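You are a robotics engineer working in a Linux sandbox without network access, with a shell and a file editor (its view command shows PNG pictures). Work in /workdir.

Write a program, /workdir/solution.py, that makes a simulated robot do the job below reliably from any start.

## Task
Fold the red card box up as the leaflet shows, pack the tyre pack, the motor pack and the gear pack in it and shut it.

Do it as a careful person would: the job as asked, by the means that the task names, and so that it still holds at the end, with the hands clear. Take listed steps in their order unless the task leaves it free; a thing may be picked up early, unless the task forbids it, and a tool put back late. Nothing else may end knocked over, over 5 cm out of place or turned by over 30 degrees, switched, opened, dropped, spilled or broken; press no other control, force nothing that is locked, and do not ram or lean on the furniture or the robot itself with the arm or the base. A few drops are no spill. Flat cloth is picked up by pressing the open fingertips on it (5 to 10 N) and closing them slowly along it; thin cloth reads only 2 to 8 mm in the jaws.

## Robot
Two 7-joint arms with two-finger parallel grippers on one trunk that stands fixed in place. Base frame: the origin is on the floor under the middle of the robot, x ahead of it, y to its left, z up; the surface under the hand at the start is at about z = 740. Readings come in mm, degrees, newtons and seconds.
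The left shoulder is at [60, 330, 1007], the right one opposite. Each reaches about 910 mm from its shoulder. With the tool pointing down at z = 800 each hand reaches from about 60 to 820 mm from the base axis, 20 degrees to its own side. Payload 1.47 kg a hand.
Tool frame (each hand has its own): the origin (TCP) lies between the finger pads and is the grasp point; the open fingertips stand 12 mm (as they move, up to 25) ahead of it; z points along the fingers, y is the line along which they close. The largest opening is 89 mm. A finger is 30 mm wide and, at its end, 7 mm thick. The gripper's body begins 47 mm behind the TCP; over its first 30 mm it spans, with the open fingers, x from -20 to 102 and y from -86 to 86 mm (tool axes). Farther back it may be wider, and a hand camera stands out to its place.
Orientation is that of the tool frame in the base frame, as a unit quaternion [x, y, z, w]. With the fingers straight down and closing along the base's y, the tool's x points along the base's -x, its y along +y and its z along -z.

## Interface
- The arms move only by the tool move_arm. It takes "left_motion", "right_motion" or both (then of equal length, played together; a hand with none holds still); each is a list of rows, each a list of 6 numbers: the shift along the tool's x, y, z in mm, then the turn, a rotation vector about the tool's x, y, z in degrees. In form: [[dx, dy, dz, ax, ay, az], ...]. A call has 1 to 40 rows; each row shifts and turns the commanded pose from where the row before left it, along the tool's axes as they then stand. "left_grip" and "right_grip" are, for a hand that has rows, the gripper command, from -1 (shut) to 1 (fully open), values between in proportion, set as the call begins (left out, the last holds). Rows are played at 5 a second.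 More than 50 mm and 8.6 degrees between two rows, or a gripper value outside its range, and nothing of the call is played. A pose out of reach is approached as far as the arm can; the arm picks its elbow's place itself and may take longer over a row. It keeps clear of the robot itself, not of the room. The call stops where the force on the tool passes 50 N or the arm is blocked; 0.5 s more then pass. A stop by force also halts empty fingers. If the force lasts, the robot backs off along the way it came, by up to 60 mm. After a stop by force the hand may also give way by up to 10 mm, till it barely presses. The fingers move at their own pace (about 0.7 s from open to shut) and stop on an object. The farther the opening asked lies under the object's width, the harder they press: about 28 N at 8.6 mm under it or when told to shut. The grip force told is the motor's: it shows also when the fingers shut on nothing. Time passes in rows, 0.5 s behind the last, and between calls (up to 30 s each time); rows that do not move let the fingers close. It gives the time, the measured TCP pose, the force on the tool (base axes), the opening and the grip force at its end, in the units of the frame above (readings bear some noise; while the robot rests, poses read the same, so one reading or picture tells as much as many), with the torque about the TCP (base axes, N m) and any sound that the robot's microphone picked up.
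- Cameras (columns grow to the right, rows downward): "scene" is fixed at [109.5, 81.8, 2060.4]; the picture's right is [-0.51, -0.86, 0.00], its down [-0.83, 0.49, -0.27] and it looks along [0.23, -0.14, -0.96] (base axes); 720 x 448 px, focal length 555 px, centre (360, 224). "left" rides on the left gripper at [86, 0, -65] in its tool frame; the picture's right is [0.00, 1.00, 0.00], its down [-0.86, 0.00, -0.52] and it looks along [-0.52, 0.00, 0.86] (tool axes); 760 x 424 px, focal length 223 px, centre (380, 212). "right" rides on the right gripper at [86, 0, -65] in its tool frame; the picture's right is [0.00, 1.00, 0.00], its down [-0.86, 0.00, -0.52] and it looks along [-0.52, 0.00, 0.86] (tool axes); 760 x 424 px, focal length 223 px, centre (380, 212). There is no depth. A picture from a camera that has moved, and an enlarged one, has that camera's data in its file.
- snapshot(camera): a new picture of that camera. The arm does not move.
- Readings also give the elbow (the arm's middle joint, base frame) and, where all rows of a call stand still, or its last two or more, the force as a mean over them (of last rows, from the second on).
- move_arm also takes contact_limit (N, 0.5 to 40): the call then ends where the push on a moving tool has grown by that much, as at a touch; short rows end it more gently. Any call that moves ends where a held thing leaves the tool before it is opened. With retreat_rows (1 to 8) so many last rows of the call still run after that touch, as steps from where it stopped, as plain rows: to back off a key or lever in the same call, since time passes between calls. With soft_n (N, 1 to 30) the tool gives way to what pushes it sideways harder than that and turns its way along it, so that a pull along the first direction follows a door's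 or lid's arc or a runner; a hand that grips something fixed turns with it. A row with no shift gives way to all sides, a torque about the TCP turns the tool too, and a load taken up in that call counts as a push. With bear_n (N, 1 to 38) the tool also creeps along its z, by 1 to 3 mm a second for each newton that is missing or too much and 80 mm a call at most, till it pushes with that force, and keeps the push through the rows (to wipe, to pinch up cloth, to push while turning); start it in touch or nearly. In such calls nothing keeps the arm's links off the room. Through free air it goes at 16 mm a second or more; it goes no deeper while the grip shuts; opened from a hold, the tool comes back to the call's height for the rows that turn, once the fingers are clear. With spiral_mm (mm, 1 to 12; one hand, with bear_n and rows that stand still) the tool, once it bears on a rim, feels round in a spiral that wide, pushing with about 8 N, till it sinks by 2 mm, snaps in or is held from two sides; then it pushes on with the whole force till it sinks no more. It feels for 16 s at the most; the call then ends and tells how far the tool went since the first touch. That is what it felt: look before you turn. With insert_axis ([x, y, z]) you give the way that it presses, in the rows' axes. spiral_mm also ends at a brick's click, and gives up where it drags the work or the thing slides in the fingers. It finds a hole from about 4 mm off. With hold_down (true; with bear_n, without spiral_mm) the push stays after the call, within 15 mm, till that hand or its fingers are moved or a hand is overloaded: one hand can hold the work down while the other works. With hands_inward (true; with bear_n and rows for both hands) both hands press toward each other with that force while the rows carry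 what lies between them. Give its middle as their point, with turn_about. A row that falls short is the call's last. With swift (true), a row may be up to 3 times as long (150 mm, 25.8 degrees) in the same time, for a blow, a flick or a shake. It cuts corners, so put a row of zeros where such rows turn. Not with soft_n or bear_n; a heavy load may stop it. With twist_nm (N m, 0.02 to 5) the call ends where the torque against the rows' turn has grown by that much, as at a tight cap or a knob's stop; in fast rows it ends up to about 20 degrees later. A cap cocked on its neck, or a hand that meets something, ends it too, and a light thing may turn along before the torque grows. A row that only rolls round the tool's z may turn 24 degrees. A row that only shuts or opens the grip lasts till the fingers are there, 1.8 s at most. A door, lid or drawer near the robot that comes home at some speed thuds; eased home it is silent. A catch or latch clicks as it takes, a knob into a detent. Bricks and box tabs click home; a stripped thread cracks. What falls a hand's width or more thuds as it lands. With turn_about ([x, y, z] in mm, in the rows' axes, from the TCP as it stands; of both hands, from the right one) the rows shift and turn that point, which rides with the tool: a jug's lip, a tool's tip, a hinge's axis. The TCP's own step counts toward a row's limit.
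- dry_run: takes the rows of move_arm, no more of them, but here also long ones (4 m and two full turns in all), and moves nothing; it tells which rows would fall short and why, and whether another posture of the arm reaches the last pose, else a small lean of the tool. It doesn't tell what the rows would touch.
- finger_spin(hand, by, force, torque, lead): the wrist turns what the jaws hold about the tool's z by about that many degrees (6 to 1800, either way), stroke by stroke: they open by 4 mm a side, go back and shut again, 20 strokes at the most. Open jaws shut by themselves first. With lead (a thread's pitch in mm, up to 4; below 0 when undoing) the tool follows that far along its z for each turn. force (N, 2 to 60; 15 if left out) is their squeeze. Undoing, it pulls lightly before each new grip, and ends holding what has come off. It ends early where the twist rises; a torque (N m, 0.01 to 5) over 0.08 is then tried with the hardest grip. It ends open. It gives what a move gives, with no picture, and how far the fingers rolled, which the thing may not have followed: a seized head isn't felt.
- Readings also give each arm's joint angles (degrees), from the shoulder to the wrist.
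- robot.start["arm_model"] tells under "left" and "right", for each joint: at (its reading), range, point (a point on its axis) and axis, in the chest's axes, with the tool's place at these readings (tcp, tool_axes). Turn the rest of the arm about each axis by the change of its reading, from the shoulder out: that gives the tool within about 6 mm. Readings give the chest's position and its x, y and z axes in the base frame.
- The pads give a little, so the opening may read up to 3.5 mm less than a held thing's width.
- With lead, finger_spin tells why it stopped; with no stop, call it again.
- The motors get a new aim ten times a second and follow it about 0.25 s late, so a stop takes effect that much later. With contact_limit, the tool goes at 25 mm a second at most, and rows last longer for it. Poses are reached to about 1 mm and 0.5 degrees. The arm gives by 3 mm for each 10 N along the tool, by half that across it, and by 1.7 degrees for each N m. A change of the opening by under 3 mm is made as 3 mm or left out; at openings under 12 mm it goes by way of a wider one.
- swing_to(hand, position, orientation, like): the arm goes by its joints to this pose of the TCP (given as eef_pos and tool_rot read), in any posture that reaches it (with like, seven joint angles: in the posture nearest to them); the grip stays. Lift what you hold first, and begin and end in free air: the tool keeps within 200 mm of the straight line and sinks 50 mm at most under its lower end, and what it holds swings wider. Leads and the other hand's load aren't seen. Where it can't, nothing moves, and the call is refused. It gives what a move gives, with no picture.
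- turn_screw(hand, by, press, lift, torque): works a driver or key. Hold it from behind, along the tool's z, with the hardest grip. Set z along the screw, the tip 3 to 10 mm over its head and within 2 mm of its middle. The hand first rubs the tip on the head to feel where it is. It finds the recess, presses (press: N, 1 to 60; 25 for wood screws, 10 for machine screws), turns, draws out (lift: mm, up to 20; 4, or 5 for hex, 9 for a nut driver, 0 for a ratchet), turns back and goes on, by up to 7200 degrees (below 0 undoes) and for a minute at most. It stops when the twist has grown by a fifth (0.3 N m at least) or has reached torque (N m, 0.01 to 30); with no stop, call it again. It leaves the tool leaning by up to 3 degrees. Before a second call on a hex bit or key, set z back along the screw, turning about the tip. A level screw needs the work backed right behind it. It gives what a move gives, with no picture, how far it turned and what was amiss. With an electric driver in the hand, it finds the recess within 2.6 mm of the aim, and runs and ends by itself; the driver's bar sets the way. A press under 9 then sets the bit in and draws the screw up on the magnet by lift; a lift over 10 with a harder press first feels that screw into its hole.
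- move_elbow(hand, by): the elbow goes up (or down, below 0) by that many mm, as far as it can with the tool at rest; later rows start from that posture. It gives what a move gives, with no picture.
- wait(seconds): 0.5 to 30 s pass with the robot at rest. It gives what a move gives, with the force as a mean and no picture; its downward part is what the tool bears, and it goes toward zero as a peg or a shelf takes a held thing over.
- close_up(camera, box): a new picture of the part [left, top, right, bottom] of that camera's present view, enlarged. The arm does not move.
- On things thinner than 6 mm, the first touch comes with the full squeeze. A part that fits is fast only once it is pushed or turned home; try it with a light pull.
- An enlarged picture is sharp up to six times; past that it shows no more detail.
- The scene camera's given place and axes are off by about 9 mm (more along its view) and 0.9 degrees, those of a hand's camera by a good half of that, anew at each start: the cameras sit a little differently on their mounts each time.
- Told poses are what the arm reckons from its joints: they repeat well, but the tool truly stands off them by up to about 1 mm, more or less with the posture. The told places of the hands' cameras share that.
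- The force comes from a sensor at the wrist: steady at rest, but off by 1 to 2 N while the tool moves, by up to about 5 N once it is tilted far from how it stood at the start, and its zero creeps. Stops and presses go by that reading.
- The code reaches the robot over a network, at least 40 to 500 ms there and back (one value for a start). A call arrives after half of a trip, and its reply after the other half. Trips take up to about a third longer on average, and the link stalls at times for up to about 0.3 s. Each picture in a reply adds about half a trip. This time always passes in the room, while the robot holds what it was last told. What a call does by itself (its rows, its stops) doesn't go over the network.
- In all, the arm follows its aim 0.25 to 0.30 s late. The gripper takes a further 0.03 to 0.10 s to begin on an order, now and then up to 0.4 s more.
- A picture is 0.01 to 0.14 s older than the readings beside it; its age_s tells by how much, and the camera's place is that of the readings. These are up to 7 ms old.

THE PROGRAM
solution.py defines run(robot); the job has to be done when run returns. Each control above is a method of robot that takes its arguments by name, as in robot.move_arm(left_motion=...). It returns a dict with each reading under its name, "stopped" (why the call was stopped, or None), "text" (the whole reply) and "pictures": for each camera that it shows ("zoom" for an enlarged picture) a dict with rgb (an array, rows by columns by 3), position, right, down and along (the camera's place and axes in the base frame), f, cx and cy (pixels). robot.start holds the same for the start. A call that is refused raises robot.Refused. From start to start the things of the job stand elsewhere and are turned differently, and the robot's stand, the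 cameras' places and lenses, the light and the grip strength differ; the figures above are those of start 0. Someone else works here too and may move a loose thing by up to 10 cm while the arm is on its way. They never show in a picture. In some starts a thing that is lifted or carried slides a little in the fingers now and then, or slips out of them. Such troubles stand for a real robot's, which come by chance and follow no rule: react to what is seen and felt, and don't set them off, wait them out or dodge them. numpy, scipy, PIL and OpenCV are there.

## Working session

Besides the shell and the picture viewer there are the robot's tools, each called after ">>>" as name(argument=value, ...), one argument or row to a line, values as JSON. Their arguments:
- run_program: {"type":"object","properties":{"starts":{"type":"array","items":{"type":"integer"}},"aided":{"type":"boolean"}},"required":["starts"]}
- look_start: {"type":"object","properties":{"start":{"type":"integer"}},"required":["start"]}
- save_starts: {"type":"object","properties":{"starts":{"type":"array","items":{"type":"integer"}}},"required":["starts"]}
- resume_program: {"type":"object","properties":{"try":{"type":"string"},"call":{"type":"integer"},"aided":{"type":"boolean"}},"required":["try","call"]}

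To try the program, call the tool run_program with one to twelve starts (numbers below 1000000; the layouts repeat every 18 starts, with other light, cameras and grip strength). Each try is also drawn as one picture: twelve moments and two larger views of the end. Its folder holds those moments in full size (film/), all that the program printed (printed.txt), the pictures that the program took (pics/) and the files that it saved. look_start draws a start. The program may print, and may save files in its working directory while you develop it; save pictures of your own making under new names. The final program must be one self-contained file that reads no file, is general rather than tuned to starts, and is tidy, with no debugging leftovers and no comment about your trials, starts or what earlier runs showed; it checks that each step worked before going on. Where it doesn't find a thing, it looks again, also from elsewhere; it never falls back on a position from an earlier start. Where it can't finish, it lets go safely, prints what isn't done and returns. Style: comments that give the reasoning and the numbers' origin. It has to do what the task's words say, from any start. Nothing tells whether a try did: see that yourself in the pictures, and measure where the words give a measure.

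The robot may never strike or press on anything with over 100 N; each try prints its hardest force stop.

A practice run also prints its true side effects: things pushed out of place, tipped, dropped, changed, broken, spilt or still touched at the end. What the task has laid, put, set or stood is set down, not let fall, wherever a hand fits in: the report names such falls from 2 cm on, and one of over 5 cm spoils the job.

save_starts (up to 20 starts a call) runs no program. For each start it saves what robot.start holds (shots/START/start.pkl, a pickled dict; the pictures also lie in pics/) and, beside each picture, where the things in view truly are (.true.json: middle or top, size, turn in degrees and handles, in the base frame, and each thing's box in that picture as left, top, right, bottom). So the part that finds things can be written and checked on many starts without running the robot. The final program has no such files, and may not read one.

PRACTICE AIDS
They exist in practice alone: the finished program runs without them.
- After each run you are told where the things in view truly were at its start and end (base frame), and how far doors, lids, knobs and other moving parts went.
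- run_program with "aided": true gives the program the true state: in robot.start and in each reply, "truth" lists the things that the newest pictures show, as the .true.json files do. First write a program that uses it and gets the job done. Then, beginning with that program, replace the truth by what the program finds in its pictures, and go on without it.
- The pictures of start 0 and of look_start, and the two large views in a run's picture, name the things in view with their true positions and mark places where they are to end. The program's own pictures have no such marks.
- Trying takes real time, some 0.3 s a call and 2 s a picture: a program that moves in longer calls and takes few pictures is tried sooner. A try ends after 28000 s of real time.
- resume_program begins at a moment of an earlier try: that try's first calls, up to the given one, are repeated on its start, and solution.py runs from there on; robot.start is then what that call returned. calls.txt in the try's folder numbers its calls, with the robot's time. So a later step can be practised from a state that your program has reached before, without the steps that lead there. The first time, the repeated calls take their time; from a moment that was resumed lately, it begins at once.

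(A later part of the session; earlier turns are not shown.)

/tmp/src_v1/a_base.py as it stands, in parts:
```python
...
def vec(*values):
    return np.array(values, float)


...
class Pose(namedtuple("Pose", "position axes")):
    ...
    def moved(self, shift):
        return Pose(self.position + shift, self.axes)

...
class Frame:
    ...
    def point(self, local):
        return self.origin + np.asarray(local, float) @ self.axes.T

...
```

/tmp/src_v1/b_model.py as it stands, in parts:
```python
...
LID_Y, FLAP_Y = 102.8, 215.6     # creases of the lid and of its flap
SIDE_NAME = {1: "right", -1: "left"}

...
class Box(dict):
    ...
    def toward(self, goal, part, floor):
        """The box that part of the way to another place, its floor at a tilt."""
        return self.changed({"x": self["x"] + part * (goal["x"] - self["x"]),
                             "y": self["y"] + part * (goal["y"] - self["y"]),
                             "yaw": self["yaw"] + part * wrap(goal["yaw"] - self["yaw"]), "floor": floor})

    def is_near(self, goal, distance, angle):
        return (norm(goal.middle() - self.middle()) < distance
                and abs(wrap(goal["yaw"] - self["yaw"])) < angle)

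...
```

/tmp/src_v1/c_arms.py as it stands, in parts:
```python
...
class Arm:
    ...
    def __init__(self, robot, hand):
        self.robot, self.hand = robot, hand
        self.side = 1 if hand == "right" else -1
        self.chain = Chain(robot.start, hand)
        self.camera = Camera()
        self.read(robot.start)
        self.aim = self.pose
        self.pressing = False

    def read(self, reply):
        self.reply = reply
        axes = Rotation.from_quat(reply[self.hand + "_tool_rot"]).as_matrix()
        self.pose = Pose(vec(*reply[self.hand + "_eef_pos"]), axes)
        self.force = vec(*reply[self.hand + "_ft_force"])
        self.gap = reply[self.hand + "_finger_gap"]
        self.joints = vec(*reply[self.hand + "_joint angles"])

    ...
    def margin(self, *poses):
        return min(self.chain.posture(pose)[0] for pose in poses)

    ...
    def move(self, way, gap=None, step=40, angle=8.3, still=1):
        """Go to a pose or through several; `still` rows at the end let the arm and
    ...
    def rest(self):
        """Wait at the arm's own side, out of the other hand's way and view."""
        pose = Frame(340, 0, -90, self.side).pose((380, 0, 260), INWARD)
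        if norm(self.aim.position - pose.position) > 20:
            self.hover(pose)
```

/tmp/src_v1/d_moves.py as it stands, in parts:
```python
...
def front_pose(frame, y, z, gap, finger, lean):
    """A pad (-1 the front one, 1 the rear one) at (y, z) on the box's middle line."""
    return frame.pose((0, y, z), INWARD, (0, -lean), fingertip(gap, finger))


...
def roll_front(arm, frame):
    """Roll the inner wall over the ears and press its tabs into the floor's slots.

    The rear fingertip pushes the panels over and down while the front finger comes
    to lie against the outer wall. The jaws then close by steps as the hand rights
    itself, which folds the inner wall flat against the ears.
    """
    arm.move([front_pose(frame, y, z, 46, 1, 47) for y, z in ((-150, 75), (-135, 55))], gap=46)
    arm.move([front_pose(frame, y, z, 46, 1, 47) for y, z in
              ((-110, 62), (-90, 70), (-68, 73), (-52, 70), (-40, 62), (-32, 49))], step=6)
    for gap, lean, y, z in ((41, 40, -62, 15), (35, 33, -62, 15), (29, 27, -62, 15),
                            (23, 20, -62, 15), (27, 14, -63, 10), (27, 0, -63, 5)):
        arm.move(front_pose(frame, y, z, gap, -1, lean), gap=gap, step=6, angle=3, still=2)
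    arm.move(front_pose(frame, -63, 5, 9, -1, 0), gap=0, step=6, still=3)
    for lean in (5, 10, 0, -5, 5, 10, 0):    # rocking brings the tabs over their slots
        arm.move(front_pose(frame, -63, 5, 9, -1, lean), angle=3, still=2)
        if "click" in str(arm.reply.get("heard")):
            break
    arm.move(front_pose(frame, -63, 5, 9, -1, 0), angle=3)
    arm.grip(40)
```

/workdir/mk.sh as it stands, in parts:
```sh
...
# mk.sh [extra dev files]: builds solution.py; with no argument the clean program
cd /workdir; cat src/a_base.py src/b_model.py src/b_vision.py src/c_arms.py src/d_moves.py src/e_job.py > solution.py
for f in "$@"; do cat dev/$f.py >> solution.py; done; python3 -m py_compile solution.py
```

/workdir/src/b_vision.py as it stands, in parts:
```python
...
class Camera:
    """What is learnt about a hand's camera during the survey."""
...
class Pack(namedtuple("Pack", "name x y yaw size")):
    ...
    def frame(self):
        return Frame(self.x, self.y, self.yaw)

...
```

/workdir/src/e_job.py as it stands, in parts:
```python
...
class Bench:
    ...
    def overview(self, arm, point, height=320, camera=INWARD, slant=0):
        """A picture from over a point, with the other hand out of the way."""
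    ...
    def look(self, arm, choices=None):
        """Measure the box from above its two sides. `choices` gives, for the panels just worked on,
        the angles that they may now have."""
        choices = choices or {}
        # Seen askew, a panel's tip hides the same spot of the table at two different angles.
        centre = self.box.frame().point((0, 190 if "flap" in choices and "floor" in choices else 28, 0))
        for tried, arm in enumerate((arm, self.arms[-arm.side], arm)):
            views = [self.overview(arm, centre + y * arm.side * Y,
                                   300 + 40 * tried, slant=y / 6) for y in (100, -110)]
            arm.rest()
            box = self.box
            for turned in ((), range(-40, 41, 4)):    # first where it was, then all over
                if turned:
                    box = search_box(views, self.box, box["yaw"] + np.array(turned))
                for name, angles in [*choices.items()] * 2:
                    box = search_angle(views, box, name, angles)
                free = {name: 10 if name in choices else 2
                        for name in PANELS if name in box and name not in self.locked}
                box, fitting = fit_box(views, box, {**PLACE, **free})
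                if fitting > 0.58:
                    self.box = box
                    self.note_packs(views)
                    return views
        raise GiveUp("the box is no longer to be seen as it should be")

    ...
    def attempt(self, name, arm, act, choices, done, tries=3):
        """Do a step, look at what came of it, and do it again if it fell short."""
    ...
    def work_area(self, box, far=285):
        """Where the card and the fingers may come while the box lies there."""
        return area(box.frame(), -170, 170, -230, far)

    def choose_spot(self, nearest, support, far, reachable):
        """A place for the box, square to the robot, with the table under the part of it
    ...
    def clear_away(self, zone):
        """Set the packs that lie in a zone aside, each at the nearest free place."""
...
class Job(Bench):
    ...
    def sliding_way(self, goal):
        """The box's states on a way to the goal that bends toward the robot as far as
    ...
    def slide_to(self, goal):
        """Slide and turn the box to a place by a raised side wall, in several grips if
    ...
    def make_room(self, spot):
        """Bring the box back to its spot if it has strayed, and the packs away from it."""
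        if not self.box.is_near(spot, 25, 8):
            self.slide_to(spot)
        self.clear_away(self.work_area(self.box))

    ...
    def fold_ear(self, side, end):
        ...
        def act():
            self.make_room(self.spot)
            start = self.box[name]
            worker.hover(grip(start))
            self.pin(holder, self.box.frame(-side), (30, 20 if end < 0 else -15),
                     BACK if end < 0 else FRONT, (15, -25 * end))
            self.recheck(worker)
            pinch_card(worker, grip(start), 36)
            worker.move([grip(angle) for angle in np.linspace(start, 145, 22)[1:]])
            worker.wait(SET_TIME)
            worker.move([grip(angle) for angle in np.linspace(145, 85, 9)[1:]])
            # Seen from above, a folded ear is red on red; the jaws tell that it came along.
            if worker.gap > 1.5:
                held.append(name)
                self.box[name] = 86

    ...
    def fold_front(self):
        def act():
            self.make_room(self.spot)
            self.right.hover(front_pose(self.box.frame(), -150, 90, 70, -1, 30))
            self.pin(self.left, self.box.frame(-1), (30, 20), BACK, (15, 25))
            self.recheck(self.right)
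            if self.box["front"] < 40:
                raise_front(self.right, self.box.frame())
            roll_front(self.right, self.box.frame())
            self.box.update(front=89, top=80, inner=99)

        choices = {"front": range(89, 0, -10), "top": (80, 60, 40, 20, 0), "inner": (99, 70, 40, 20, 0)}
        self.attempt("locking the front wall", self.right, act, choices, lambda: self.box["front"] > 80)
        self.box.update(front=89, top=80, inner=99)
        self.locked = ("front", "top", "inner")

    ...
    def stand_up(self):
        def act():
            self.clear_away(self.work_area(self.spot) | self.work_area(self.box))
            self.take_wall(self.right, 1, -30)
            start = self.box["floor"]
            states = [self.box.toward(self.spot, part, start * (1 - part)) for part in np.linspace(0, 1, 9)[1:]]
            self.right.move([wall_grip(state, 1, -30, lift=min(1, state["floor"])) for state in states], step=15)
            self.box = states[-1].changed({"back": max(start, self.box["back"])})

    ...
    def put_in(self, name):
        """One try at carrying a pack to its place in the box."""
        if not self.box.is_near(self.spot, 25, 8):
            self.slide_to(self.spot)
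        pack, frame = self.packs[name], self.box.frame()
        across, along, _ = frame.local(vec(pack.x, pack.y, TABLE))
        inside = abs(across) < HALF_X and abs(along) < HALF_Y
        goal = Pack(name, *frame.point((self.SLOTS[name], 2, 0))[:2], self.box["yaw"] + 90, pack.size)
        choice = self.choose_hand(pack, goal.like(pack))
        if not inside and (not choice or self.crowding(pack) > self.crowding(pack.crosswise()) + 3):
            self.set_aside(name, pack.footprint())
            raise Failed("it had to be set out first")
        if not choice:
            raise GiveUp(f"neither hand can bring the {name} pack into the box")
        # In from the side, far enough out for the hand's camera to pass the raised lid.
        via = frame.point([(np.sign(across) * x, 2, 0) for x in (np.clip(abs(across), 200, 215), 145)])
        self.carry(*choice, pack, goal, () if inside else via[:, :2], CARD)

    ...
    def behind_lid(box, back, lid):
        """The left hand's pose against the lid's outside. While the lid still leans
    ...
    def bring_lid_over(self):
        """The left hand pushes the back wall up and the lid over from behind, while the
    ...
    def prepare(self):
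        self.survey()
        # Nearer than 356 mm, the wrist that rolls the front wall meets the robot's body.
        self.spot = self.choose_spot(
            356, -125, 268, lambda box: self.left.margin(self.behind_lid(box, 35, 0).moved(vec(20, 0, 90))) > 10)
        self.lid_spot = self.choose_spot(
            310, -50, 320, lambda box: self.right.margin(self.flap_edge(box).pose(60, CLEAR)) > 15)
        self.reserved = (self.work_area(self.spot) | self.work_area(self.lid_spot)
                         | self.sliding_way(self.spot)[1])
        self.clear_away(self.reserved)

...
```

```bash
cd /workdir; python3 - <<'EOF'
p='src/e_job.py'; s=open(p).read()
a=s.index("        # Seen askew, a panel's tip"); b=s.index("            arm.rest()\n            box = self.box")
s=s[:a]+'''        # Seen askew, the flap's tip hides the same spot of the table at 20 and at 50
        # degrees. So while the lid is worked on, one view is from over the flap.
        spots = ((100, 28), (-110, 190 if self.box["floor"] > 10 else 28))
        for arm, height in ((arm, 300), (self.arms[-arm.side], 320), (arm, 270)):
            views = [self.overview(arm, self.box.frame().point((0, y, 0)) + aside * arm.side * Y,
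                                   height, slant=aside / 6) for aside, y in spots]
'''+s[b:]
s=s.replace('''        self.spot = self.choose_spot(
            356, -125, 268, lambda box: self.left.margin(self.behind_lid(box, 35, 0).moved(vec(20, 0, 90))) > 10)
''','''        self.spot = self.choose_spot(356, -125, 268, lambda box: True)
        self.last_spot = self.choose_spot(
            356, -100, 268, lambda box: self.left.margin(self.behind_lid(box, 35, 0).moved(vec(30, 0, 90))) > 10)
''')
s=s.replace('''        self.reserved = (self.work_area(self.spot) | self.work_area(self.lid_spot)
                         | self.sliding_way(self.spot)[1])
''','''        self.reserved = (self.work_area(self.spot) | self.work_area(self.lid_spot)
                         | self.work_area(self.last_spot) | self.sliding_way(self.spot)[1])
''')
s=s.replace('''            self.clear_away(self.work_area(self.spot) | self.work_area(self.box))
''','''            self.clear_away(self.work_area(self.last_spot) | self.work_area(self.box))
''').replace("states = [self.box.toward(self.spot, part, start * (1 - part)) for part in np.linspace(0, 1, 9)[1:]]","states = [self.box.toward(self.last_spot, part, start * (1 - part))\n                      for part in np.linspace(0, 1, 9)[1:]]")
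s=s.replace('''        if not self.box.is_near(self.spot, 25, 8):
            self.slide_to(self.spot)
        pack, frame''','''        if not self.box.is_near(self.last_spot, 25, 8):
            self.slide_to(self.last_spot)
        pack, frame''')
s=s.replace('''            self.make_room(self.spot)
            self.bring_lid_over()''','''            self.make_room(self.last_spot)
            self.bring_lid_over()''')
open(p,'w').write(s)

p='src/c_arms.py'; s=open(p).read()
s=s.replace('''        self.camera = Camera()
        self.read(robot.start)
''','''        self.camera = Camera()
        self.clicks = 0
        self.read(robot.start)
''').replace('''        self.reply = reply
''','''        self.reply = reply
        self.clicks += str(reply.get("heard")).count("click")
''')
open(p,'w').write(s)
EOF
grep -a -h heard runs/04[0-5]*/log.txt | sed 's/^[^ ]* *//' | sort | uniq -c; awk '$1>=181 && $1<=203' runs/045_start22/trace.txt | cut -c1-200
```

```text
     14 heard click, click
181 move_ r L[397.7 33.4 30.1] F[-2. -0.5 25.3] g0.0 R[249.3 -2.7 41.3] F[1.7 0.1 0.2] g69.5
182 move_ r L[397.8 33.4 30.1] F[-1.8 -0.4 25.4] g0.0 R[328.1 -2.3 109.3] F[0. -0.3 1.6] g69.9 Lfrea=90 inne=5 top=6 fron=89 Lsi=87 Rsi=87 Rfrea=90
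183 wait L[398. 33.4 30.1] F[-1.4 -0.3 25. ] g0.0
184 move_ r L[398.1 33.4 30.1] F[-1.3 -0.4 24.7] g0.0 R[234.6 -2.9 95.5] F[1.4 -0.1 0.1] g69.5 Lfrea=86 inne=1 top=1 fron=51 Rfrea=86
185 move_ r L[398.1 33.4 30.1] F[-1.5 -0.4 25. ] g0.0 R[199.4 -3.1 54.2] F[1.9 -0.3 0.6] g45.6
186 move_ r L[398.2 33.4 30.1] F[-1.1 -0.4 24.9] g0.0 R[301.2 -2.1 50.7] F[-1. -0.6 4.8] g46.0 Lfrea=90 inne=12 top=62 fron=91 Lsi=88 Rsi=88 Rfrea=90
187 move_ r L[398.2 33.4 30.1] F[-1. -0.6 24.8] g0.0 R[305.3 -1.9 49. ] F[-0.6 -0.7 4.7] g41.6 inne=11 top=78
188 move_ r L[398.2 33.4 30.1] F[-1.1 -0.4 24.7] g0.0 R[307.3 -1.6 49.1] F[0.3 -0.2 2.9] g35.7 inne=8 top=92 Lsi=90 Rsi=90 STOP
189 move_ r L[398.3 33.5 30.1] F[-1. -0.6 25. ] g0.0 R[307.2 -1.8 46.2] F[0.2 0.4 4.8] g35.3 inne=10 top=97
190 move_ r L[398.3 33.5 30.1] F[-1. -0.3 24.8] g0.0 R[308.1 -1.4 46.8] F[0.2 -2.2 8.7] g30.0 inne=20 top=99
191 move_ r L[398.3 33.5 30.1] F[-0.8 -0.5 24.8] g0.0 R[308.9 -1.7 44.1] F[-0.3 0.1 5. ] g24.8 inne=44 top=97 fron=90
192 move_ r L[398.3 33.5 30.1] F[-1. -0.4 24.9] g0.0 R[312.9 -2.1 38.3] F[1. -0.1 4.3] g27.9 Lfrea=89 inne=46 fron=88
193 move_ r L[398.4 33.5 30.1] F[-0.9 -0.4 24.8] g0.0 R[319.2 -2. 29.5] F[-0.1 0.6 3.4] g28.3 Lfrea=90 inne=54 top=98
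194 move_ r L[398.3 33.5 30.1] F[-1. -0.1 25.1] g0.0 R[310. -2.2 30.1] F[0.2 -1.4 4.4] g9.2 inne=109 top=72 fron=90
195 move_ r L[398.3 33.5 30.1] F[-1.3 -0.3 25.2] g0.0 R[309.4 -2.4 30.1] F[4.7 -0.2 5.2] g11.1 inne=107 top=71
196 move_ r L[398.2 33.5 30.1] F[-1.6 0. 25.4] g0.0 R[308.6 -2.1 29.5] F[8.4 0.3 1.4] g14.1
197 move_ r L[398.1 33.4 30.1] F[-1.4 -0.2 25. ] g0.0 R[309.6 -2.1 29.2] F[2.5 1.4 1.1] g9.2 inne=100 top=81
198 move_ r L[398.1 33.4 30.1] F[-1.4 -0.5 25.2] g0.0 R[309.6 -2.1 29.2] F[2.5 1.1 1.2] g9.2
199 move_ r L[398.1 33.4 30.1] F[-1.2 -0.4 24.9] g0.0 R[309. -2.4 28.6] F[-0.3 -0.3 0. ] g40.3 inne=98 fron=89
200 move_ r L[398.2 33.4 30.1] F[-1.1 -0.5 24.4] g0.0 R[309.3 -2.9 189. ] F[-0.3 -0.2 -0.1] g40.3
201 move_ l L[392.6 36.7 46.5] F[0.4 0. -0.6] g0.0 recabo=(367, -2, -90, 0)
202 move_ l L[392.1 37.4 190.9] F[0.3 0.1 -0.9] g0.0
203 swing l L[339.5 380.2 284.5] F[0.4 -0.4 -0.4] g0.0
```

```bash
cd /workdir; python3 - <<'EOF'
p='src/d_moves.py'; s=open(p).read()
s=s.replace('''    arm.move(front_pose(frame, -63, 5, 9, -1, 0), gap=0, step=6, still=3)
    for lean in (5, 10, 0, -5, 5, 10, 0):    # rocking brings the tabs over their slots
        arm.move(front_pose(frame, -63, 5, 9, -1, lean), angle=3, still=2)
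        if "click" in str(arm.reply.get("heard")):
            break
''','''    arm.move(front_pose(frame, -63, 5, 9, -1, 0), gap=0, step=6, still=3)
    for lean in (5, 10, 0, -5, 5, 10, 0):    # rocking brings the tabs over their slots
        if arm.clicks >= TABS:
            break
        arm.move(front_pose(frame, -63, 5, 9, -1, lean), angle=3, still=2)
''')
open(p,'w').write(s)
p='src/b_model.py'; s=open(p).read()
s=s.replace('''SIDE_NAME =''','''TABS = 2                         # on the inner front wall; each clicks into its slot
SIDE_NAME =''',1)
open(p,'w').write(s)
p='src/e_job.py'; s=open(p).read()
s=s.replace('''        self.attempt("locking the front wall", self.right, act, choices, lambda: self.box["front"] > 80)
''','''        self.right.clicks = 0
        self.attempt("locking the front wall", self.right, act, choices,
                     lambda: self.right.clicks >= TABS and self.box["front"] > 80)
''')
open(p,'w').write(s)
EOF
./mk.sh debug
```

```text
(no output)
```

>>> run_program(
  starts=[10,11,13,16,17,30,40,51],
  aided=true,
)

```text
start 10: the program ran to its end; ended at 1049 s after 513 calls; force stops 0; side effects: none; picture: runs/046_start10/film.png
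truly, at the start (base frame, mm): red card box middle [389.0, 39.0, 741.0], turned -103.0 degrees; tyre pack middle [330.0, -156.0, 751.0], turned 8.0 degrees; red card box inside top [391.0, 39.0, 743.0], turned -103.0 degrees; motor pack middle [408.0, 244.0, 752.0], turned 59.0 degrees; gear pack middle [531.0, 231.0, 750.0], turned 157.0 degrees; red card box right back ear middle [444.0, -83.0, 741.0], turned to 0.0 degrees (shut 90.0, open 0.0); scrap tray middle [420.0, 400.0, 751.0], turned -93.0 degrees; red card box right lid wing middle [524.0, -92.0, 741.0], turned to 0.0 degrees (shut 90.0, open 0.0); red card box right side middle [365.0, -65.0, 741.0], turned to 0.0 degrees (shut 90.0, open 0.0); red card box back wall middle [469.0, 21.0, 741.0], turned to -0.0 degrees (shut 90.0, open 0.0); red card box lid middle [544.0, 3.0, 741.0], turned to -0.0 degrees (shut 90.0, open 0.0); red thumb nut middle [440.0, 537.0, 791.0], turned -90.0 degrees; red card box lid flap middle [615.0, -13.0, 741.0], turned to 0.0 degrees (shut 90.0, open 0.0); red card box right front ear middle [283.0, -46.0, 741.0], turned to -0.0 degrees (shut 90.0, open 0.0); red card box front wall middle [309.0, 58.0, 741.0], turned to -0.0 degrees (shut 90.0, open 0.0); red card box left back ear middle [493.0, 125.0, 741.0], turned to 0.0 degrees (shut 90.0, open 0.0)
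truly, at the end (base frame, mm): red card box middle [374.0, 2.0, 741.0], turned -90.0 degrees; tyre pack middle [374.0, -40.0, 754.0], turned -1.0 degrees; red card box inside top [375.0, 2.0, 743.0], turned -90.0 degrees; motor pack middle [374.0, 5.0, 755.0], turned 0.0 degrees; gear pack middle [376.0, 52.0, 753.0], turned 179.0 degrees; scrap tray middle [420.0, 400.0, 751.0], turned -93.0 degrees; gearbox cover middle [440.0, 605.0, 767.0], turned -90.0 degrees; red card box left side middle [374.0, 89.0, 762.0], turned to 89.0 degrees (shut 90.0, open 0.0); red card box left lid wing middle [379.0, 83.0, 768.0], turned to 95.9 degrees (shut 90.0, open 0.0); red card box right side middle [373.0, -84.0, 762.0], turned to 90.3 degrees (shut 90.0, open 0.0); red card box right lid wing middle [378.0, -79.0, 768.0], turned to 94.0 degrees (shut 90.0, open 0.0); red card box left back ear middle [433.0, 66.0, 762.0], turned to 89.2 degrees (shut 90.0, open 0.0); red card box right back ear middle [432.0, -61.0, 762.0], turned to 89.3 degrees (shut 90.0, open 0.0); leaflet middle [648.0, 605.0, 873.0], turned -90.0 degrees; red card box wall top middle [315.0, 3.0, 783.0], turned to 81.5 degrees (shut 90.0, open 0.0)
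truly, parts that move: red card box right back ear turns from 90 (shut) to 0 (open) degrees: 0 at the start, -45.3 to 145.1 on the way, 89.3 at the end; red card box right lid wing turns from 90 (shut) to 0 (open) degrees: 0 at the start, 0 to 158.6 on the way, 94 at the end; red card box right side turns from 90 (shut) to 0 (open) degrees: 0 at the start, 0 to 150.6 on the way, 90.3 at the end; red card box back wall turns from 90 (shut) to 0 (open) degrees: -0 at the start, -0.4 to 90.6 on the way, 86.9 at the end; red card box lid turns from 90 (shut) to 0 (open) degrees: -0 at the start, -0.1 to 92.8 on the way, 92.8 at the end; red card box lid flap turns from 90 (shut) to 0 (open) degrees: 0 at the start, 0 to 101.1 on the way, 86.4 at the end; red card box right front ear turns from 90 (shut) to 0 (open) degrees: -0 at the start, -45.4 to 145.2 on the way, 89.5 at the end; red card box front wall turns from 90 (shut) to 0 (open) degrees: -0 at the start, -0 to 90.7 on the way, 89.3 at the end

start 11: the program ran to its end; ended at 968 s after 495 calls; force stops 0; side effects: none; picture: runs/046_start11/film.png
truly, at the start (base frame, mm): red card box middle [460.0, 82.0, 741.0], turned -90.0 degrees; tyre pack middle [387.0, -100.0, 751.0], turned 141.0 degrees; red card box inside top [462.0, 82.0, 743.0], turned -90.0 degrees; motor pack middle [476.0, 269.0, 752.0], turned -117.0 degrees; gear pack middle [412.0, 325.0, 750.0], turned 105.0 degrees; red card box right front ear middle [376.0, -24.0, 741.0], turned to -0.0 degrees (shut 90.0, open 0.0); red card box right side middle [460.0, -25.0, 741.0], turned to 0.0 degrees (shut 90.0, open 0.0); red card box left front ear middle [377.0, 190.0, 741.0], turned to -0.0 degrees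 (shut 90.0, open 0.0); red card box left side middle [461.0, 189.0, 741.0], turned to 0.0 degrees (shut 90.0, open 0.0); red card box front wall middle [378.0, 83.0, 741.0], turned to -0.0 degrees (shut 90.0, open 0.0); red card box wall top middle [354.0, 83.0, 741.0], turned to -0.0 degrees (shut 90.0, open 0.0); red card box inner wall middle [331.0, 83.0, 741.0], turned to 0.0 degrees (shut 90.0, open 0.0); red card box right back ear middle [541.0, -25.0, 741.0], turned to 0.0 degrees (shut 90.0, open 0.0); red card box left back ear middle [542.0, 189.0, 741.0], turned to 0.0 degrees (shut 90.0, open 0.0); red card box back wall middle [543.0, 82.0, 741.0], turned to -0.0 degrees (shut 90.0, open 0.0); red card box right lid wing middle [622.0, -16.0, 741.0], turned to 0.0 degrees (shut 90.0, open 0.0)
truly, at the end (base frame, mm): red card box middle [386.0, 1.0, 741.0], turned -90.0 degrees; tyre pack middle [389.0, -39.0, 754.0], turned 180.0 degrees; red card box inside top [388.0, 1.0, 743.0], turned -90.0 degrees; motor pack middle [388.0, 5.0, 755.0], turned -180.0 degrees; gear pack middle [387.0, 51.0, 753.0], turned 180.0 degrees; scrap tray middle [520.0, 450.0, 751.0], turned -93.0 degrees; red card box left side middle [387.0, 88.0, 762.0], turned to 89.0 degrees (shut 90.0, open 0.0); red card box left lid wing middle [391.0, 81.0, 768.0], turned to 95.2 degrees (shut 90.0, open 0.0); red card box right side middle [386.0, -86.0, 762.0], turned to 90.6 degrees (shut 90.0, open 0.0); red card box right lid wing middle [390.0, -80.0, 768.0], turned to 96.5 degrees (shut 90.0, open 0.0); red card box left back ear middle [445.0, 64.0, 762.0], turned to 89.2 degrees (shut 90.0, open 0.0); red card box right back ear middle [444.0, -63.0, 762.0], turned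 to 89.3 degrees (shut 90.0, open 0.0); red card box wall top middle [328.0, 1.0, 783.0], turned to 82.0 degrees (shut 90.0, open 0.0)
truly, parts that move: red card box right front ear turns from 90 (shut) to 0 (open) degrees: -0 at the start, -39.3 to 144.6 on the way, 89.5 at the end; red card box right side turns from 90 (shut) to 0 (open) degrees: 0 at the start, 0 to 149 on the way, 90.6 at the end; red card box left front ear turns from 90 (shut) to 0 (open) degrees: -0 at the start, -32.5 to 145.2 on the way, 89.5 at the end; red card box left side turns from 90 (shut) to 0 (open) degrees: 0 at the start, 0 to 147.5 on the way, 89 at the end; red card box front wall turns from 90 (shut) to 0 (open) degrees: -0 at the start, -0 to 90.8 on the way, 89.3 at the end; red card box wall top turns from 90 (shut) to 0 (open) degrees: -0 at the start, -0 to 98.7 on the way, 82 at the end; red card box inner wall turns from 90 (shut) to 0 (open) degrees: 0 at the start, 0 to 108.7 on the way, 97 at the end; red card box right back ear turns from 90 (shut) to 0 (open) degrees: 0 at the start, -39.2 to 145.1 on the way, 89.3 at the end

start 13: the program ran to its end; ended at 1036 s after 503 calls; force stops 0; side effects: none; picture: runs/046_start13/film.png
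truly, at the start (base frame, mm): red card box middle [382.0, 40.0, 741.0], turned -109.0 degrees; tyre pack middle [414.0, -232.0, 751.0], turned 48.0 degrees; red card box inside top [384.0, 39.0, 743.0], turned -109.0 degrees; motor pack middle [486.0, 281.0, 752.0], turned -145.0 degrees; gear pack middle [557.0, 237.0, 750.0], turned 17.0 degrees; red card box left side middle [416.0, 141.0, 741.0], turned to 0.0 degrees (shut 90.0, open 0.0); red card box left front ear middle [337.0, 168.0, 741.0], turned to -0.0 degrees (shut 90.0, open 0.0); red card box left back ear middle [494.0, 115.0, 741.0], turned to 0.0 degrees (shut 90.0, open 0.0); red card box front wall middle [304.0, 66.0, 741.0], turned to -0.0 degrees (shut 90.0, open 0.0); red card box right back ear middle [426.0, -88.0, 741.0], turned to 0.0 degrees (shut 90.0, open 0.0); red card box right side middle [348.0, -62.0, 741.0], turned to 0.0 degrees (shut 90.0, open 0.0); red card box wall top middle [282.0, 73.0, 741.0], turned to -0.0 degrees (shut 90.0, open 0.0); scrap tray middle [470.0, 400.0, 751.0], turned -93.0 degrees; red card box inner wall middle [259.0, 81.0, 741.0], turned to -0.0 degrees (shut 90.0, open 0.0); red card box left lid wing middle [567.0, 80.0, 741.0], turned to 0.0 degrees (shut 90.0, open 0.0); red card box back wall middle [460.0, 13.0, 741.0], turned to -0.0 degrees (shut 90.0, open 0.0)
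truly, at the end (base frame, mm): red card box middle [376.0, 111.0, 741.0], turned -90.0 degrees; tyre pack middle [378.0, 66.0, 754.0], turned 0.0 degrees; red card box inside top [377.0, 111.0, 743.0], turned -90.0 degrees; motor pack middle [377.0, 114.0, 755.0], turned 179.0 degrees; gear pack middle [377.0, 156.0, 753.0], turned 0.0 degrees; scrap tray middle [470.0, 400.0, 751.0], turned -93.0 degrees; red card box left lid wing middle [380.0, 191.0, 768.0], turned to 94.9 degrees (shut 90.0, open 0.0); red card box left side middle [376.0, 197.0, 762.0], turned to 89.0 degrees (shut 90.0, open 0.0); red card box left back ear middle [434.0, 174.0, 762.0], turned to 89.2 degrees (shut 90.0, open 0.0); red card box wall top middle [317.0, 111.0, 783.0], turned to 81.4 degrees (shut 90.0, open 0.0); red card box lid middle [383.0, 111.0, 783.0], turned to 92.8 degrees (shut 90.0, open 0.0); red card box lid flap middle [325.0, 111.0, 767.0], turned to 86.4 degrees (shut 90.0, open 0.0); red card box inner wall middle [321.0, 111.0, 763.0], turned to 97.6 degrees (shut 90.0, open 0.0); red card box front wall middle [314.0, 111.0, 762.0], turned to 89.3 degrees (shut 90.0, open 0.0); red card box back wall middle [438.0, 110.0, 762.0], turned to 86.9 degrees (shut 90.0, open 0.0); red card box right back ear middle [434.0, 47.0, 762.0], turned to 89.3 degrees (shut 90.0, open 0.0)
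truly, parts that move: red card box left side turns from 90 (shut) to 0 (open) degrees: 0 at the start, 0 to 147.9 on the way, 89 at the end; red card box left front ear turns from 90 (shut) to 0 (open) degrees: -0 at the start, -34.7 to 145.1 on the way, 89.5 at the end; red card box left back ear turns from 90 (shut) to 0 (open) degrees: 0 at the start, -34.6 to 145.5 on the way, 89.2 at the end; red card box front wall turns from 90 (shut) to 0 (open) degrees: -0 at the start, -0 to 90.8 on the way, 89.3 at the end; red card box right back ear turns from 90 (shut) to 0 (open) degrees: 0 at the start, -43.9 to 144.8 on the way, 89.3 at the end; red card box right side turns from 90 (shut) to 0 (open) degrees: 0 at the start, 0 to 150.2 on the way, 90.3 at the end; red card box wall top turns from 90 (shut) to 0 (open) degrees: -0 at the start, -0 to 97.9 on the way, 81.4 at the end; red card box inner wall turns from 90 (shut) to 0 (open) degrees: -0 at the start, -0 to 108.7 on the way, 97.6 at the end

start 16: the program ran to its end; ended at 961 s after 483 calls; force stops 0; side effects: none; picture: runs/046_start16/film.png
truly, at the start (base frame, mm): red card box middle [375.0, 10.0, 741.0], turned -71.0 degrees; tyre pack middle [380.0, -249.0, 751.0], turned 63.0 degrees; red card box inside top [377.0, 10.0, 743.0], turned -71.0 degrees; motor pack middle [496.0, 251.0, 752.0], turned 92.0 degrees; gear pack middle [331.0, 227.0, 750.0], turned 88.0 degrees; red card box left lid wing middle [497.0, 154.0, 741.0], turned to 0.0 degrees (shut 90.0, open 0.0); scrap tray middle [420.0, 350.0, 751.0], turned -93.0 degrees; red card box left back ear middle [418.0, 137.0, 741.0], turned to 0.0 degrees (shut 90.0, open 0.0); red card box lid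 middle [526.0, 61.0, 741.0], turned to -0.0 degrees (shut 90.0, open 0.0); red card box left side middle [340.0, 111.0, 741.0], turned to 0.0 degrees (shut 90.0, open 0.0); red card box right side middle [409.0, -92.0, 741.0], turned to 0.0 degrees (shut 90.0, open 0.0); red card box lid flap middle [594.0, 84.0, 741.0], turned to 0.0 degrees (shut 90.0, open 0.0); red card box right back ear middle [486.0, -65.0, 741.0], turned to 0.0 degrees (shut 90.0, open 0.0); red thumb nut middle [440.0, 487.0, 791.0], turned -90.0 degrees; red card box back wall middle [453.0, 36.0, 741.0], turned to -0.0 degrees (shut 90.0, open 0.0); red card box right front ear middle [330.0, -119.0, 741.0], turned to -0.0 degrees (shut 90.0, open 0.0)
truly, at the end (base frame, mm): red card box middle [363.0, 2.0, 741.0], turned -90.0 degrees; tyre pack middle [364.0, -40.0, 754.0], turned -2.0 degrees; red card box inside top [365.0, 2.0, 743.0], turned -90.0 degrees; motor pack middle [365.0, 9.0, 755.0], turned 180.0 degrees; gear pack middle [365.0, 49.0, 753.0], turned -1.0 degrees; red thumb nut middle [440.0, 487.0, 791.0], turned -90.0 degrees; scrap tray middle [420.0, 350.0, 751.0], turned -93.0 degrees; drive gear middle [440.0, 528.0, 764.0], turned -84.0 degrees; gearbox cover middle [440.0, 555.0, 767.0], turned -90.0 degrees; red card box left side middle [364.0, 88.0, 762.0], turned to 90.0 degrees (shut 90.0, open 0.0); red card box left lid wing middle [368.0, 82.0, 768.0], turned to 95.5 degrees (shut 90.0, open 0.0); red card box right side middle [362.0, -85.0, 762.0], turned to 90.0 degrees (shut 90.0, open 0.0); red card box right lid wing middle [367.0, -79.0, 768.0], turned to 96.2 degrees (shut 90.0, open 0.0); leaflet middle [649.0, 555.0, 873.0], turned -90.0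 degrees; red card box left back ear middle [422.0, 64.0, 762.0], turned to 89.3 degrees (shut 90.0, open 0.0); red card box right back ear middle [421.0, -62.0, 762.0], turned to 89.3 degrees (shut 90.0, open 0.0)
truly, parts that move: red card box left lid wing turns from 90 (shut) to 0 (open) degrees: 0 at the start, 0 to 161.4 on the way, 95.5 at the end; red card box left back ear turns from 90 (shut) to 0 (open) degrees: 0 at the start, -38.8 to 144.9 on the way, 89.3 at the end; red card box lid turns from 90 (shut) to 0 (open) degrees: -0 at the start, -0.1 to 92.8 on the way, 92.8 at the end; red card box left side turns from 90 (shut) to 0 (open) degrees: 0 at the start, -0.1 to 148.9 on the way, 90 at the end; red card box right side turns from 90 (shut) to 0 (open) degrees: 0 at the start, 0 to 147.4 on the way, 90 at the end; red card box lid flap turns from 90 (shut) to 0 (open) degrees: 0 at the start, 0 to 100.8 on the way, 86 at the end; red card box right back ear turns from 90 (shut) to 0 (open) degrees: 0 at the start, -32 to 145.2 on the way, 89.3 at the end; red card box back wall turns from 90 (shut) to 0 (open) degrees: -0 at the start, -0.4 to 90.6 on the way, 86.9 at the end

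start 17: the program ran to its end; ended at 1210 s after 517 calls; force stops 1, the hardest at 50 N; side effects: none; picture: runs/046_start17/film.png
truly, at the start (base frame, mm): red card box middle [405.0, -90.0, 741.0], turned -115.0 degrees; tyre pack middle [376.0, -281.0, 751.0], turned -95.0 degrees; red card box inside top [407.0, -90.0, 743.0], turned -115.0 degrees; motor pack middle [420.0, 146.0, 752.0], turned -23.0 degrees; gear pack middle [509.0, 209.0, 750.0], turned 57.0 degrees; red card box right lid wing middle [511.0, -246.0, 741.0], turned to 0.0 degrees (shut 90.0, open 0.0); red card box right back ear middle [434.0, -221.0, 741.0], turned to 0.0 degrees (shut 90.0, open 0.0); red card box left front ear middle [374.0, 43.0, 741.0], turned to -0.0 degrees (shut 90.0, open 0.0); red card box lid middle [550.0, -156.0, 741.0], turned to -0.0 degrees (shut 90.0, open 0.0); red card box back wall middle [480.0, -124.0, 741.0], turned to -0.0 degrees (shut 90.0, open 0.0); red card box left side middle [450.0, 8.0, 741.0], turned to 0.0 degrees (shut 90.0, open 0.0); red card box lid flap middle [615.0, -187.0, 741.0], turned to 0.0 degrees (shut 90.0, open 0.0); red card box right side middle [360.0, -187.0, 741.0], turned to 0.0 degrees (shut 90.0, open 0.0); red card box left back ear middle [524.0, -27.0, 741.0], turned to 0.0 degrees (shut 90.0, open 0.0); red card box left lid wing middle [593.0, -69.0, 741.0], turned to 0.0 degrees (shut 90.0, open 0.0); red card box front wall middle [330.0, -55.0, 741.0], turned to -0.0 degrees (shut 90.0, open 0.0)
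truly, at the end (base frame, mm): red card box middle [372.0, 0.0, 741.0], turned -90.0 degrees; tyre pack middle [374.0, -44.0, 754.0], turned -180.0 degrees; red card box inside top [374.0, 0.0, 743.0], turned -90.0 degrees; motor pack middle [374.0, 4.0, 755.0], turned 1.0 degrees; gear pack middle [373.0, 46.0, 753.0], turned 0.0 degrees; red thumb nut middle [440.0, 487.0, 791.0], turned -90.0 degrees; scrap tray middle [420.0, 350.0, 751.0], turned -93.0 degrees; drive gear middle [440.0, 528.0, 764.0], turned -84.0 degrees; gearbox cover middle [440.0, 555.0, 767.0], turned -90.0 degrees; red card box right side middle [372.0, -87.0, 762.0], turned to 90.2 degrees (shut 90.0, open 0.0); red card box left side middle [372.0, 86.0, 762.0], turned to 89.7 degrees (shut 90.0, open 0.0); red card box right lid wing middle [377.0, -81.0, 768.0], turned to 95.2 degrees (shut 90.0, open 0.0); red card box left lid wing middle [377.0, 80.0, 768.0], turned to 96.0 degrees (shut 90.0, open 0.0); leaflet middle [648.0, 555.0, 873.0], turned -90.0 degrees; red card box left back ear middle [431.0, 63.0, 762.0], turned to 89.3 degrees (shut 90.0, open 0.0); red card box right back ear middle [431.0, -63.0, 762.0], turned to 89.3 degrees (shut 90.0, open 0.0)
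truly, parts that move: red card box right lid wing turns from 90 (shut) to 0 (open) degrees: 0 at the start, 0 to 160.8 on the way, 95.2 at the end; red card box right back ear turns from 90 (shut) to 0 (open) degrees: 0 at the start, -39.1 to 145.7 on the way, 89.3 at the end; red card box left front ear turns from 90 (shut) to 0 (open) degrees: -0 at the start, -30.2 to 144.4 on the way, 89.5 at the end; red card box lid turns from 90 (shut) to 0 (open) degrees: -0 at the start, -0.1 to 92.9 on the way, 92.9 at the end; red card box back wall turns from 90 (shut) to 0 (open) degrees: -0 at the start, -0.5 to 90.6 on the way, 86.9 at the end; red card box left side turns from 90 (shut) to 0 (open) degrees: 0 at the start, 0 to 147 on the way, 89.7 at the end; red card box lid flap turns from 90 (shut) to 0 (open) degrees: 0 at the start, 0 to 99 on the way, 85.8 at the end; red card box right side turns from 90 (shut) to 0 (open) degrees: 0 at the start, 0 to 149 on the way, 90.2 at the end

start 30: the program ran to its end; ended at 929 s after 435 calls; force stops 0; side effects: none; picture: runs/046_start30/film.png
truly, at the start (base frame, mm): red card box middle [455.0, 74.0, 741.0], turned 133.0 degrees; tyre pack middle [393.0, -196.0, 751.0], turned -173.0 degrees; red card box inside top [453.0, 73.0, 743.0], turned 133.0 degrees; motor pack middle [335.0, 266.0, 752.0], turned 13.0 degrees; gear pack middle [371.0, 335.0, 750.0], turned -58.0 degrees; red card box lid middle [338.0, -35.0, 741.0], turned to -0.0 degrees (shut 90.0, open 0.0); red card box left lid wing middle [403.0, -108.0, 741.0], turned to 0.0 degrees (shut 90.0, open 0.0); red card box back wall middle [395.0, 17.0, 741.0], turned to -0.0 degrees (shut 90.0, open 0.0);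 red card box left back ear middle [468.0, -60.0, 741.0], turned to 0.0 degrees (shut 90.0, open 0.0); red card box lid flap middle [285.0, -85.0, 741.0], turned to 0.0 degrees (shut 90.0, open 0.0); red card box right lid wing middle [270.0, 34.0, 741.0], turned to 0.0 degrees (shut 90.0, open 0.0); red card box left side middle [528.0, -5.0, 741.0], turned to 0.0 degrees (shut 90.0, open 0.0); scrap tray middle [420.0, 450.0, 751.0], turned -93.0 degrees; red card box right back ear middle [322.0, 96.0, 741.0], turned to 0.0 degrees (shut 90.0, open 0.0); red card box right front ear middle [443.0, 209.0, 741.0], turned to -0.0 degrees (shut 90.0, open 0.0); red card box right side middle [381.0, 152.0, 741.0], turned to 0.0 degrees (shut 90.0, open 0.0)
truly, at the end (base frame, mm): red card box middle [380.0, 1.0, 741.0], turned -90.0 degrees; tyre pack middle [234.0, -176.0, 751.0], turned 178.0 degrees; red card box inside top [382.0, 1.0, 743.0], turned -90.0 degrees; motor pack middle [335.0, 266.0, 752.0], turned 13.0 degrees; gear pack middle [371.0, 335.0, 750.0], turned -58.0 degrees; scrap tray middle [420.0, 450.0, 751.0], turned -93.0 degrees; red card box left side middle [380.0, 88.0, 762.0], turned to 88.5 degrees (shut 90.0, open 0.0); red card box right side middle [380.0, -85.0, 762.0], turned to 90.2 degrees (shut 90.0, open 0.0); red card box left lid wing middle [507.0, 81.0, 819.0], turned to 96.4 degrees (shut 90.0, open 0.0); red card box right lid wing middle [507.0, -79.0, 819.0], turned to 96.0 degrees (shut 90.0, open 0.0); red card box left back ear middle [440.0, 65.0, 762.0], turned to 86.0 degrees (shut 90.0, open 0.0); red card box right back ear middle [440.0, -62.0, 762.0], turned to 85.8 degrees (shut 90.0, open 0.0)
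truly, parts that move: red card box lid turns from 90 (shut) to 0 (open) degrees: -0 at the start, -0.1 to 1.4 on the way, -0 at the end; red card box left lid wing turns from 90 (shut) to 0 (open) degrees: 0 at the start, 0 to 161.4 on the way, 96.4 at the end; red card box back wall turns from 90 (shut) to 0 (open) degrees: -0 at the start, -0.5 to 87.6 on the way, 41.2 at the end; red card box left back ear turns from 90 (shut) to 0 (open) degrees: 0 at the start, -28 to 145.8 on the way, 86 at the end; red card box lid flap turns from 90 (shut) to 0 (open) degrees: 0 at the start, 0 to 98.2 on the way, 49.3 at the end; red card box right lid wing turns from 90 (shut) to 0 (open) degrees: 0 at the start, 0 to 161.6 on the way, 96 at the end; red card box left side turns from 90 (shut) to 0 (open) degrees: 0 at the start, 0 to 146 on the way, 88.5 at the end; red card box right back ear turns from 90 (shut) to 0 (open) degrees: 0 at the start, -44.1 to 145 on the way, 85.8 at the end
packing the tyre pack: the fingers missed it
Stopped: the tyre pack was not found. Not done: put the tyre pack in, put the motor pack in, put the gear pack in, shut the lid.

start 40: the program ran to its end; ended at 1009 s after 494 calls; force stops 0; side effects: none; picture: runs/046_start40/film.png
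truly, at the start (base frame, mm): red card box middle [382.0, 140.0, 741.0], turned -131.0 degrees; tyre pack middle [283.0, -54.0, 751.0], turned 31.0 degrees; red card box inside top [384.0, 139.0, 743.0], turned -131.0 degrees; motor pack middle [515.0, 348.0, 752.0], turned 86.0 degrees; gear pack middle [575.0, 270.0, 750.0], turned -158.0 degrees; scrap tray middle [420.0, 450.0, 751.0], turned -93.0 degrees; red card box left front ear middle [390.0, 276.0, 741.0], turned to -0.0 degrees (shut 90.0, open 0.0); red thumb nut middle [440.0, 587.0, 791.0], turned -90.0 degrees; red card box left side middle [453.0, 220.0, 741.0], turned to 0.0 degrees (shut 90.0, open 0.0); red card box lid middle [502.0, 35.0, 741.0], turned to -0.0 degrees (shut 90.0, open 0.0); red card box right lid wing middle [439.0, -40.0, 741.0], turned to 0.0 degrees (shut 90.0, open 0.0); red card box back wall middle [444.0, 86.0, 741.0], turned to -0.0 degrees (shut 90.0, open 0.0); red card box right back ear middle [373.0, 6.0, 741.0], turned to 0.0 degrees (shut 90.0, open 0.0); red card box lid flap middle [556.0, -14.0, 741.0], turned to 0.0 degrees (shut 90.0, open 0.0); red card box left lid wing middle [568.0, 106.0, 741.0], turned to 0.0 degrees (shut 90.0, open 0.0); red card box wall top middle [303.0, 210.0, 741.0], turned to -0.0 degrees (shut 90.0, open 0.0)
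truly, at the end (base frame, mm): red card box middle [362.0, 2.0, 741.0], turned -90.0 degrees; tyre pack middle [363.0, -41.0, 754.0], turned -1.0 degrees; red card box inside top [364.0, 2.0, 743.0], turned -90.0 degrees; motor pack middle [363.0, 9.0, 755.0], turned 179.0 degrees; gear pack middle [365.0, 51.0, 753.0], turned 179.0 degrees; red card box left side middle [363.0, 89.0, 762.0], turned to 89.2 degrees (shut 90.0, open 0.0); red card box left lid wing middle [367.0, 82.0, 768.0], turned to 95.8 degrees (shut 90.0, open 0.0); red card box right side middle [361.0, -85.0, 762.0], turned to 89.9 degrees (shut 90.0, open 0.0); red card box right lid wing middle [366.0, -79.0, 768.0], turned to 94.8 degrees (shut 90.0, open 0.0); red card box left back ear middle [421.0, 65.0, 762.0], turned to 89.3 degrees (shut 90.0, open 0.0); red card box right back ear middle [420.0, -62.0, 762.0], turned to 89.3 degrees (shut 90.0, open 0.0); red card box wall top middle [303.0, 2.0, 783.0], turned to 81.2 degrees (shut 90.0, open 0.0); red card box lid middle [369.0, 2.0, 783.0], turned to 92.7 degrees (shut 90.0, open 0.0)
truly, parts that move: red card box left front ear turns from 90 (shut) to 0 (open) degrees: -0 at the start, -49.6 to 144.5 on the way, 89.5 at the end; red card box left side turns from 90 (shut) to 0 (open) degrees: 0 at the start, -0.1 to 151.7 on the way, 89.2 at the end; red card box lid turns from 90 (shut) to 0 (open) degrees: -0 at the start, -0.1 to 92.7 on the way, 92.7 at the end; red card box right lid wing turns from 90 (shut) to 0 (open) degrees: 0 at the start, 0 to 160.3 on the way, 94.8 at the end; red card box back wall turns from 90 (shut) to 0 (open) degrees: -0 at the start, -0.4 to 90.6 on the way, 86.9 at the end; red card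 box right back ear turns from 90 (shut) to 0 (open) degrees: 0 at the start, -29.9 to 144.8 on the way, 89.3 at the end; red card box lid flap turns from 90 (shut) to 0 (open) degrees: 0 at the start, 0 to 100.5 on the way, 86.1 at the end; red card box left lid wing turns from 90 (shut) to 0 (open) degrees: 0 at the start, 0 to 162.1 on the way, 95.8 at the end

start 51: the program ran to its end; ended at 1170 s after 543 calls; force stops 0; side effects: none; picture: runs/046_start51/film.png
truly, at the start (base frame, mm): red card box middle [429.0, 132.0, 741.0], turned -100.0 degrees; tyre pack middle [466.0, -50.0, 751.0], turned 159.0 degrees; red card box inside top [430.0, 132.0, 743.0], turned -100.0 degrees; motor pack middle [707.0, 341.0, 752.0], turned 97.0 degrees; gear pack middle [558.0, 383.0, 750.0], turned -94.0 degrees; red card box right back ear middle [490.0, 12.0, 741.0], turned to 0.0 degrees (shut 90.0, open 0.0); red card box right side middle [410.0, 26.0, 741.0], turned to 0.0 degrees (shut 90.0, open 0.0); red card box right lid wing middle [571.0, 8.0, 741.0], turned to 0.0 degrees (shut 90.0, open 0.0); red card box back wall middle [510.0, 117.0, 741.0], turned to -0.0 degrees (shut 90.0, open 0.0); red card box right front ear middle [327.0, 41.0, 741.0], turned to -0.0 degrees (shut 90.0, open 0.0); red card box lid middle [585.0, 104.0, 741.0], turned to -0.0 degrees (shut 90.0, open 0.0); red card box front wall middle [348.0, 146.0, 741.0], turned to -0.0 degrees (shut 90.0, open 0.0); red card box wall top middle [324.0, 151.0, 741.0], turned to -0.0 degrees (shut 90.0, open 0.0); red card box lid flap middle [657.0, 91.0, 741.0], turned to 0.0 degrees (shut 90.0, open 0.0); red card box inner wall middle [301.0, 155.0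, 741.0], turned to -0.0 degrees (shut 90.0, open 0.0); scrap tray middle [520.0, 500.0, 751.0], turned -93.0 degrees
truly, at the end (base frame, mm): red card box middle [387.0, 3.0, 741.0], turned -90.0 degrees; tyre pack middle [388.0, -40.0, 754.0], turned 180.0 degrees; red card box inside top [388.0, 3.0, 743.0], turned -90.0 degrees; motor pack middle [389.0, 8.0, 755.0], turned 179.0 degrees; gear pack middle [389.0, 51.0, 753.0], turned 180.0 degrees; scrap tray middle [520.0, 500.0, 751.0], turned -93.0 degrees; red card box left side middle [387.0, 90.0, 762.0], turned to 89.0 degrees (shut 90.0, open 0.0); red card box left lid wing middle [392.0, 84.0, 768.0], turned to 96.4 degrees (shut 90.0, open 0.0); red card box right side middle [386.0, -83.0, 762.0], turned to 90.0 degrees (shut 90.0, open 0.0); red card box right lid wing middle [391.0, -77.0, 768.0], turned to 96.4 degrees (shut 90.0, open 0.0); red card box left back ear middle [445.0, 66.0, 762.0], turned to 89.2 degrees (shut 90.0, open 0.0); red card box right back ear middle [445.0, -60.0, 762.0], turned to 89.3 degrees (shut 90.0, open 0.0); red card box wall top middle [328.0, 4.0, 783.0], turned to 81.1 degrees (shut 90.0, open 0.0)
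truly, parts that move: red card box right back ear turns from 90 (shut) to 0 (open) degrees: 0 at the start, -28.4 to 144.3 on the way, 89.3 at the end; red card box right side turns from 90 (shut) to 0 (open) degrees: 0 at the start, 0 to 146.6 on the way, 90 at the end; red card box right lid wing turns from 90 (shut) to 0 (open) degrees: 0 at the start, 0 to 162.5 on the way, 96.4 at the end; red card box back wall turns from 90 (shut) to 0 (open) degrees: -0 at the start, -0.5 to 90.6 on the way, 86.9 at the end; red card box right front ear turns from 90 (shut) to 0 (open) degrees: -0 at the start, -28.4 to 145.2 on the way, 89.5 at the end; red card box lid turns from 90 (shut) to 0 (open) degrees: -0 at the start, -0.2 to 92.8 on the way, 92.8 at the end; red card box front wall turns from 90 (shut) to 0 (open) degrees: -0 at the start, -0 to 90.7 on the way, 89.3 at the end; red card box wall top turns from 90 (shut) to 0 (open) degrees: -0 at the start, -0 to 98.3 on the way, 81.1 at the end
setting the tyre pack aside: the fingers missed it
setting the tyre pack aside: it is not where it was
packing the gear pack: it had to be set out first
```

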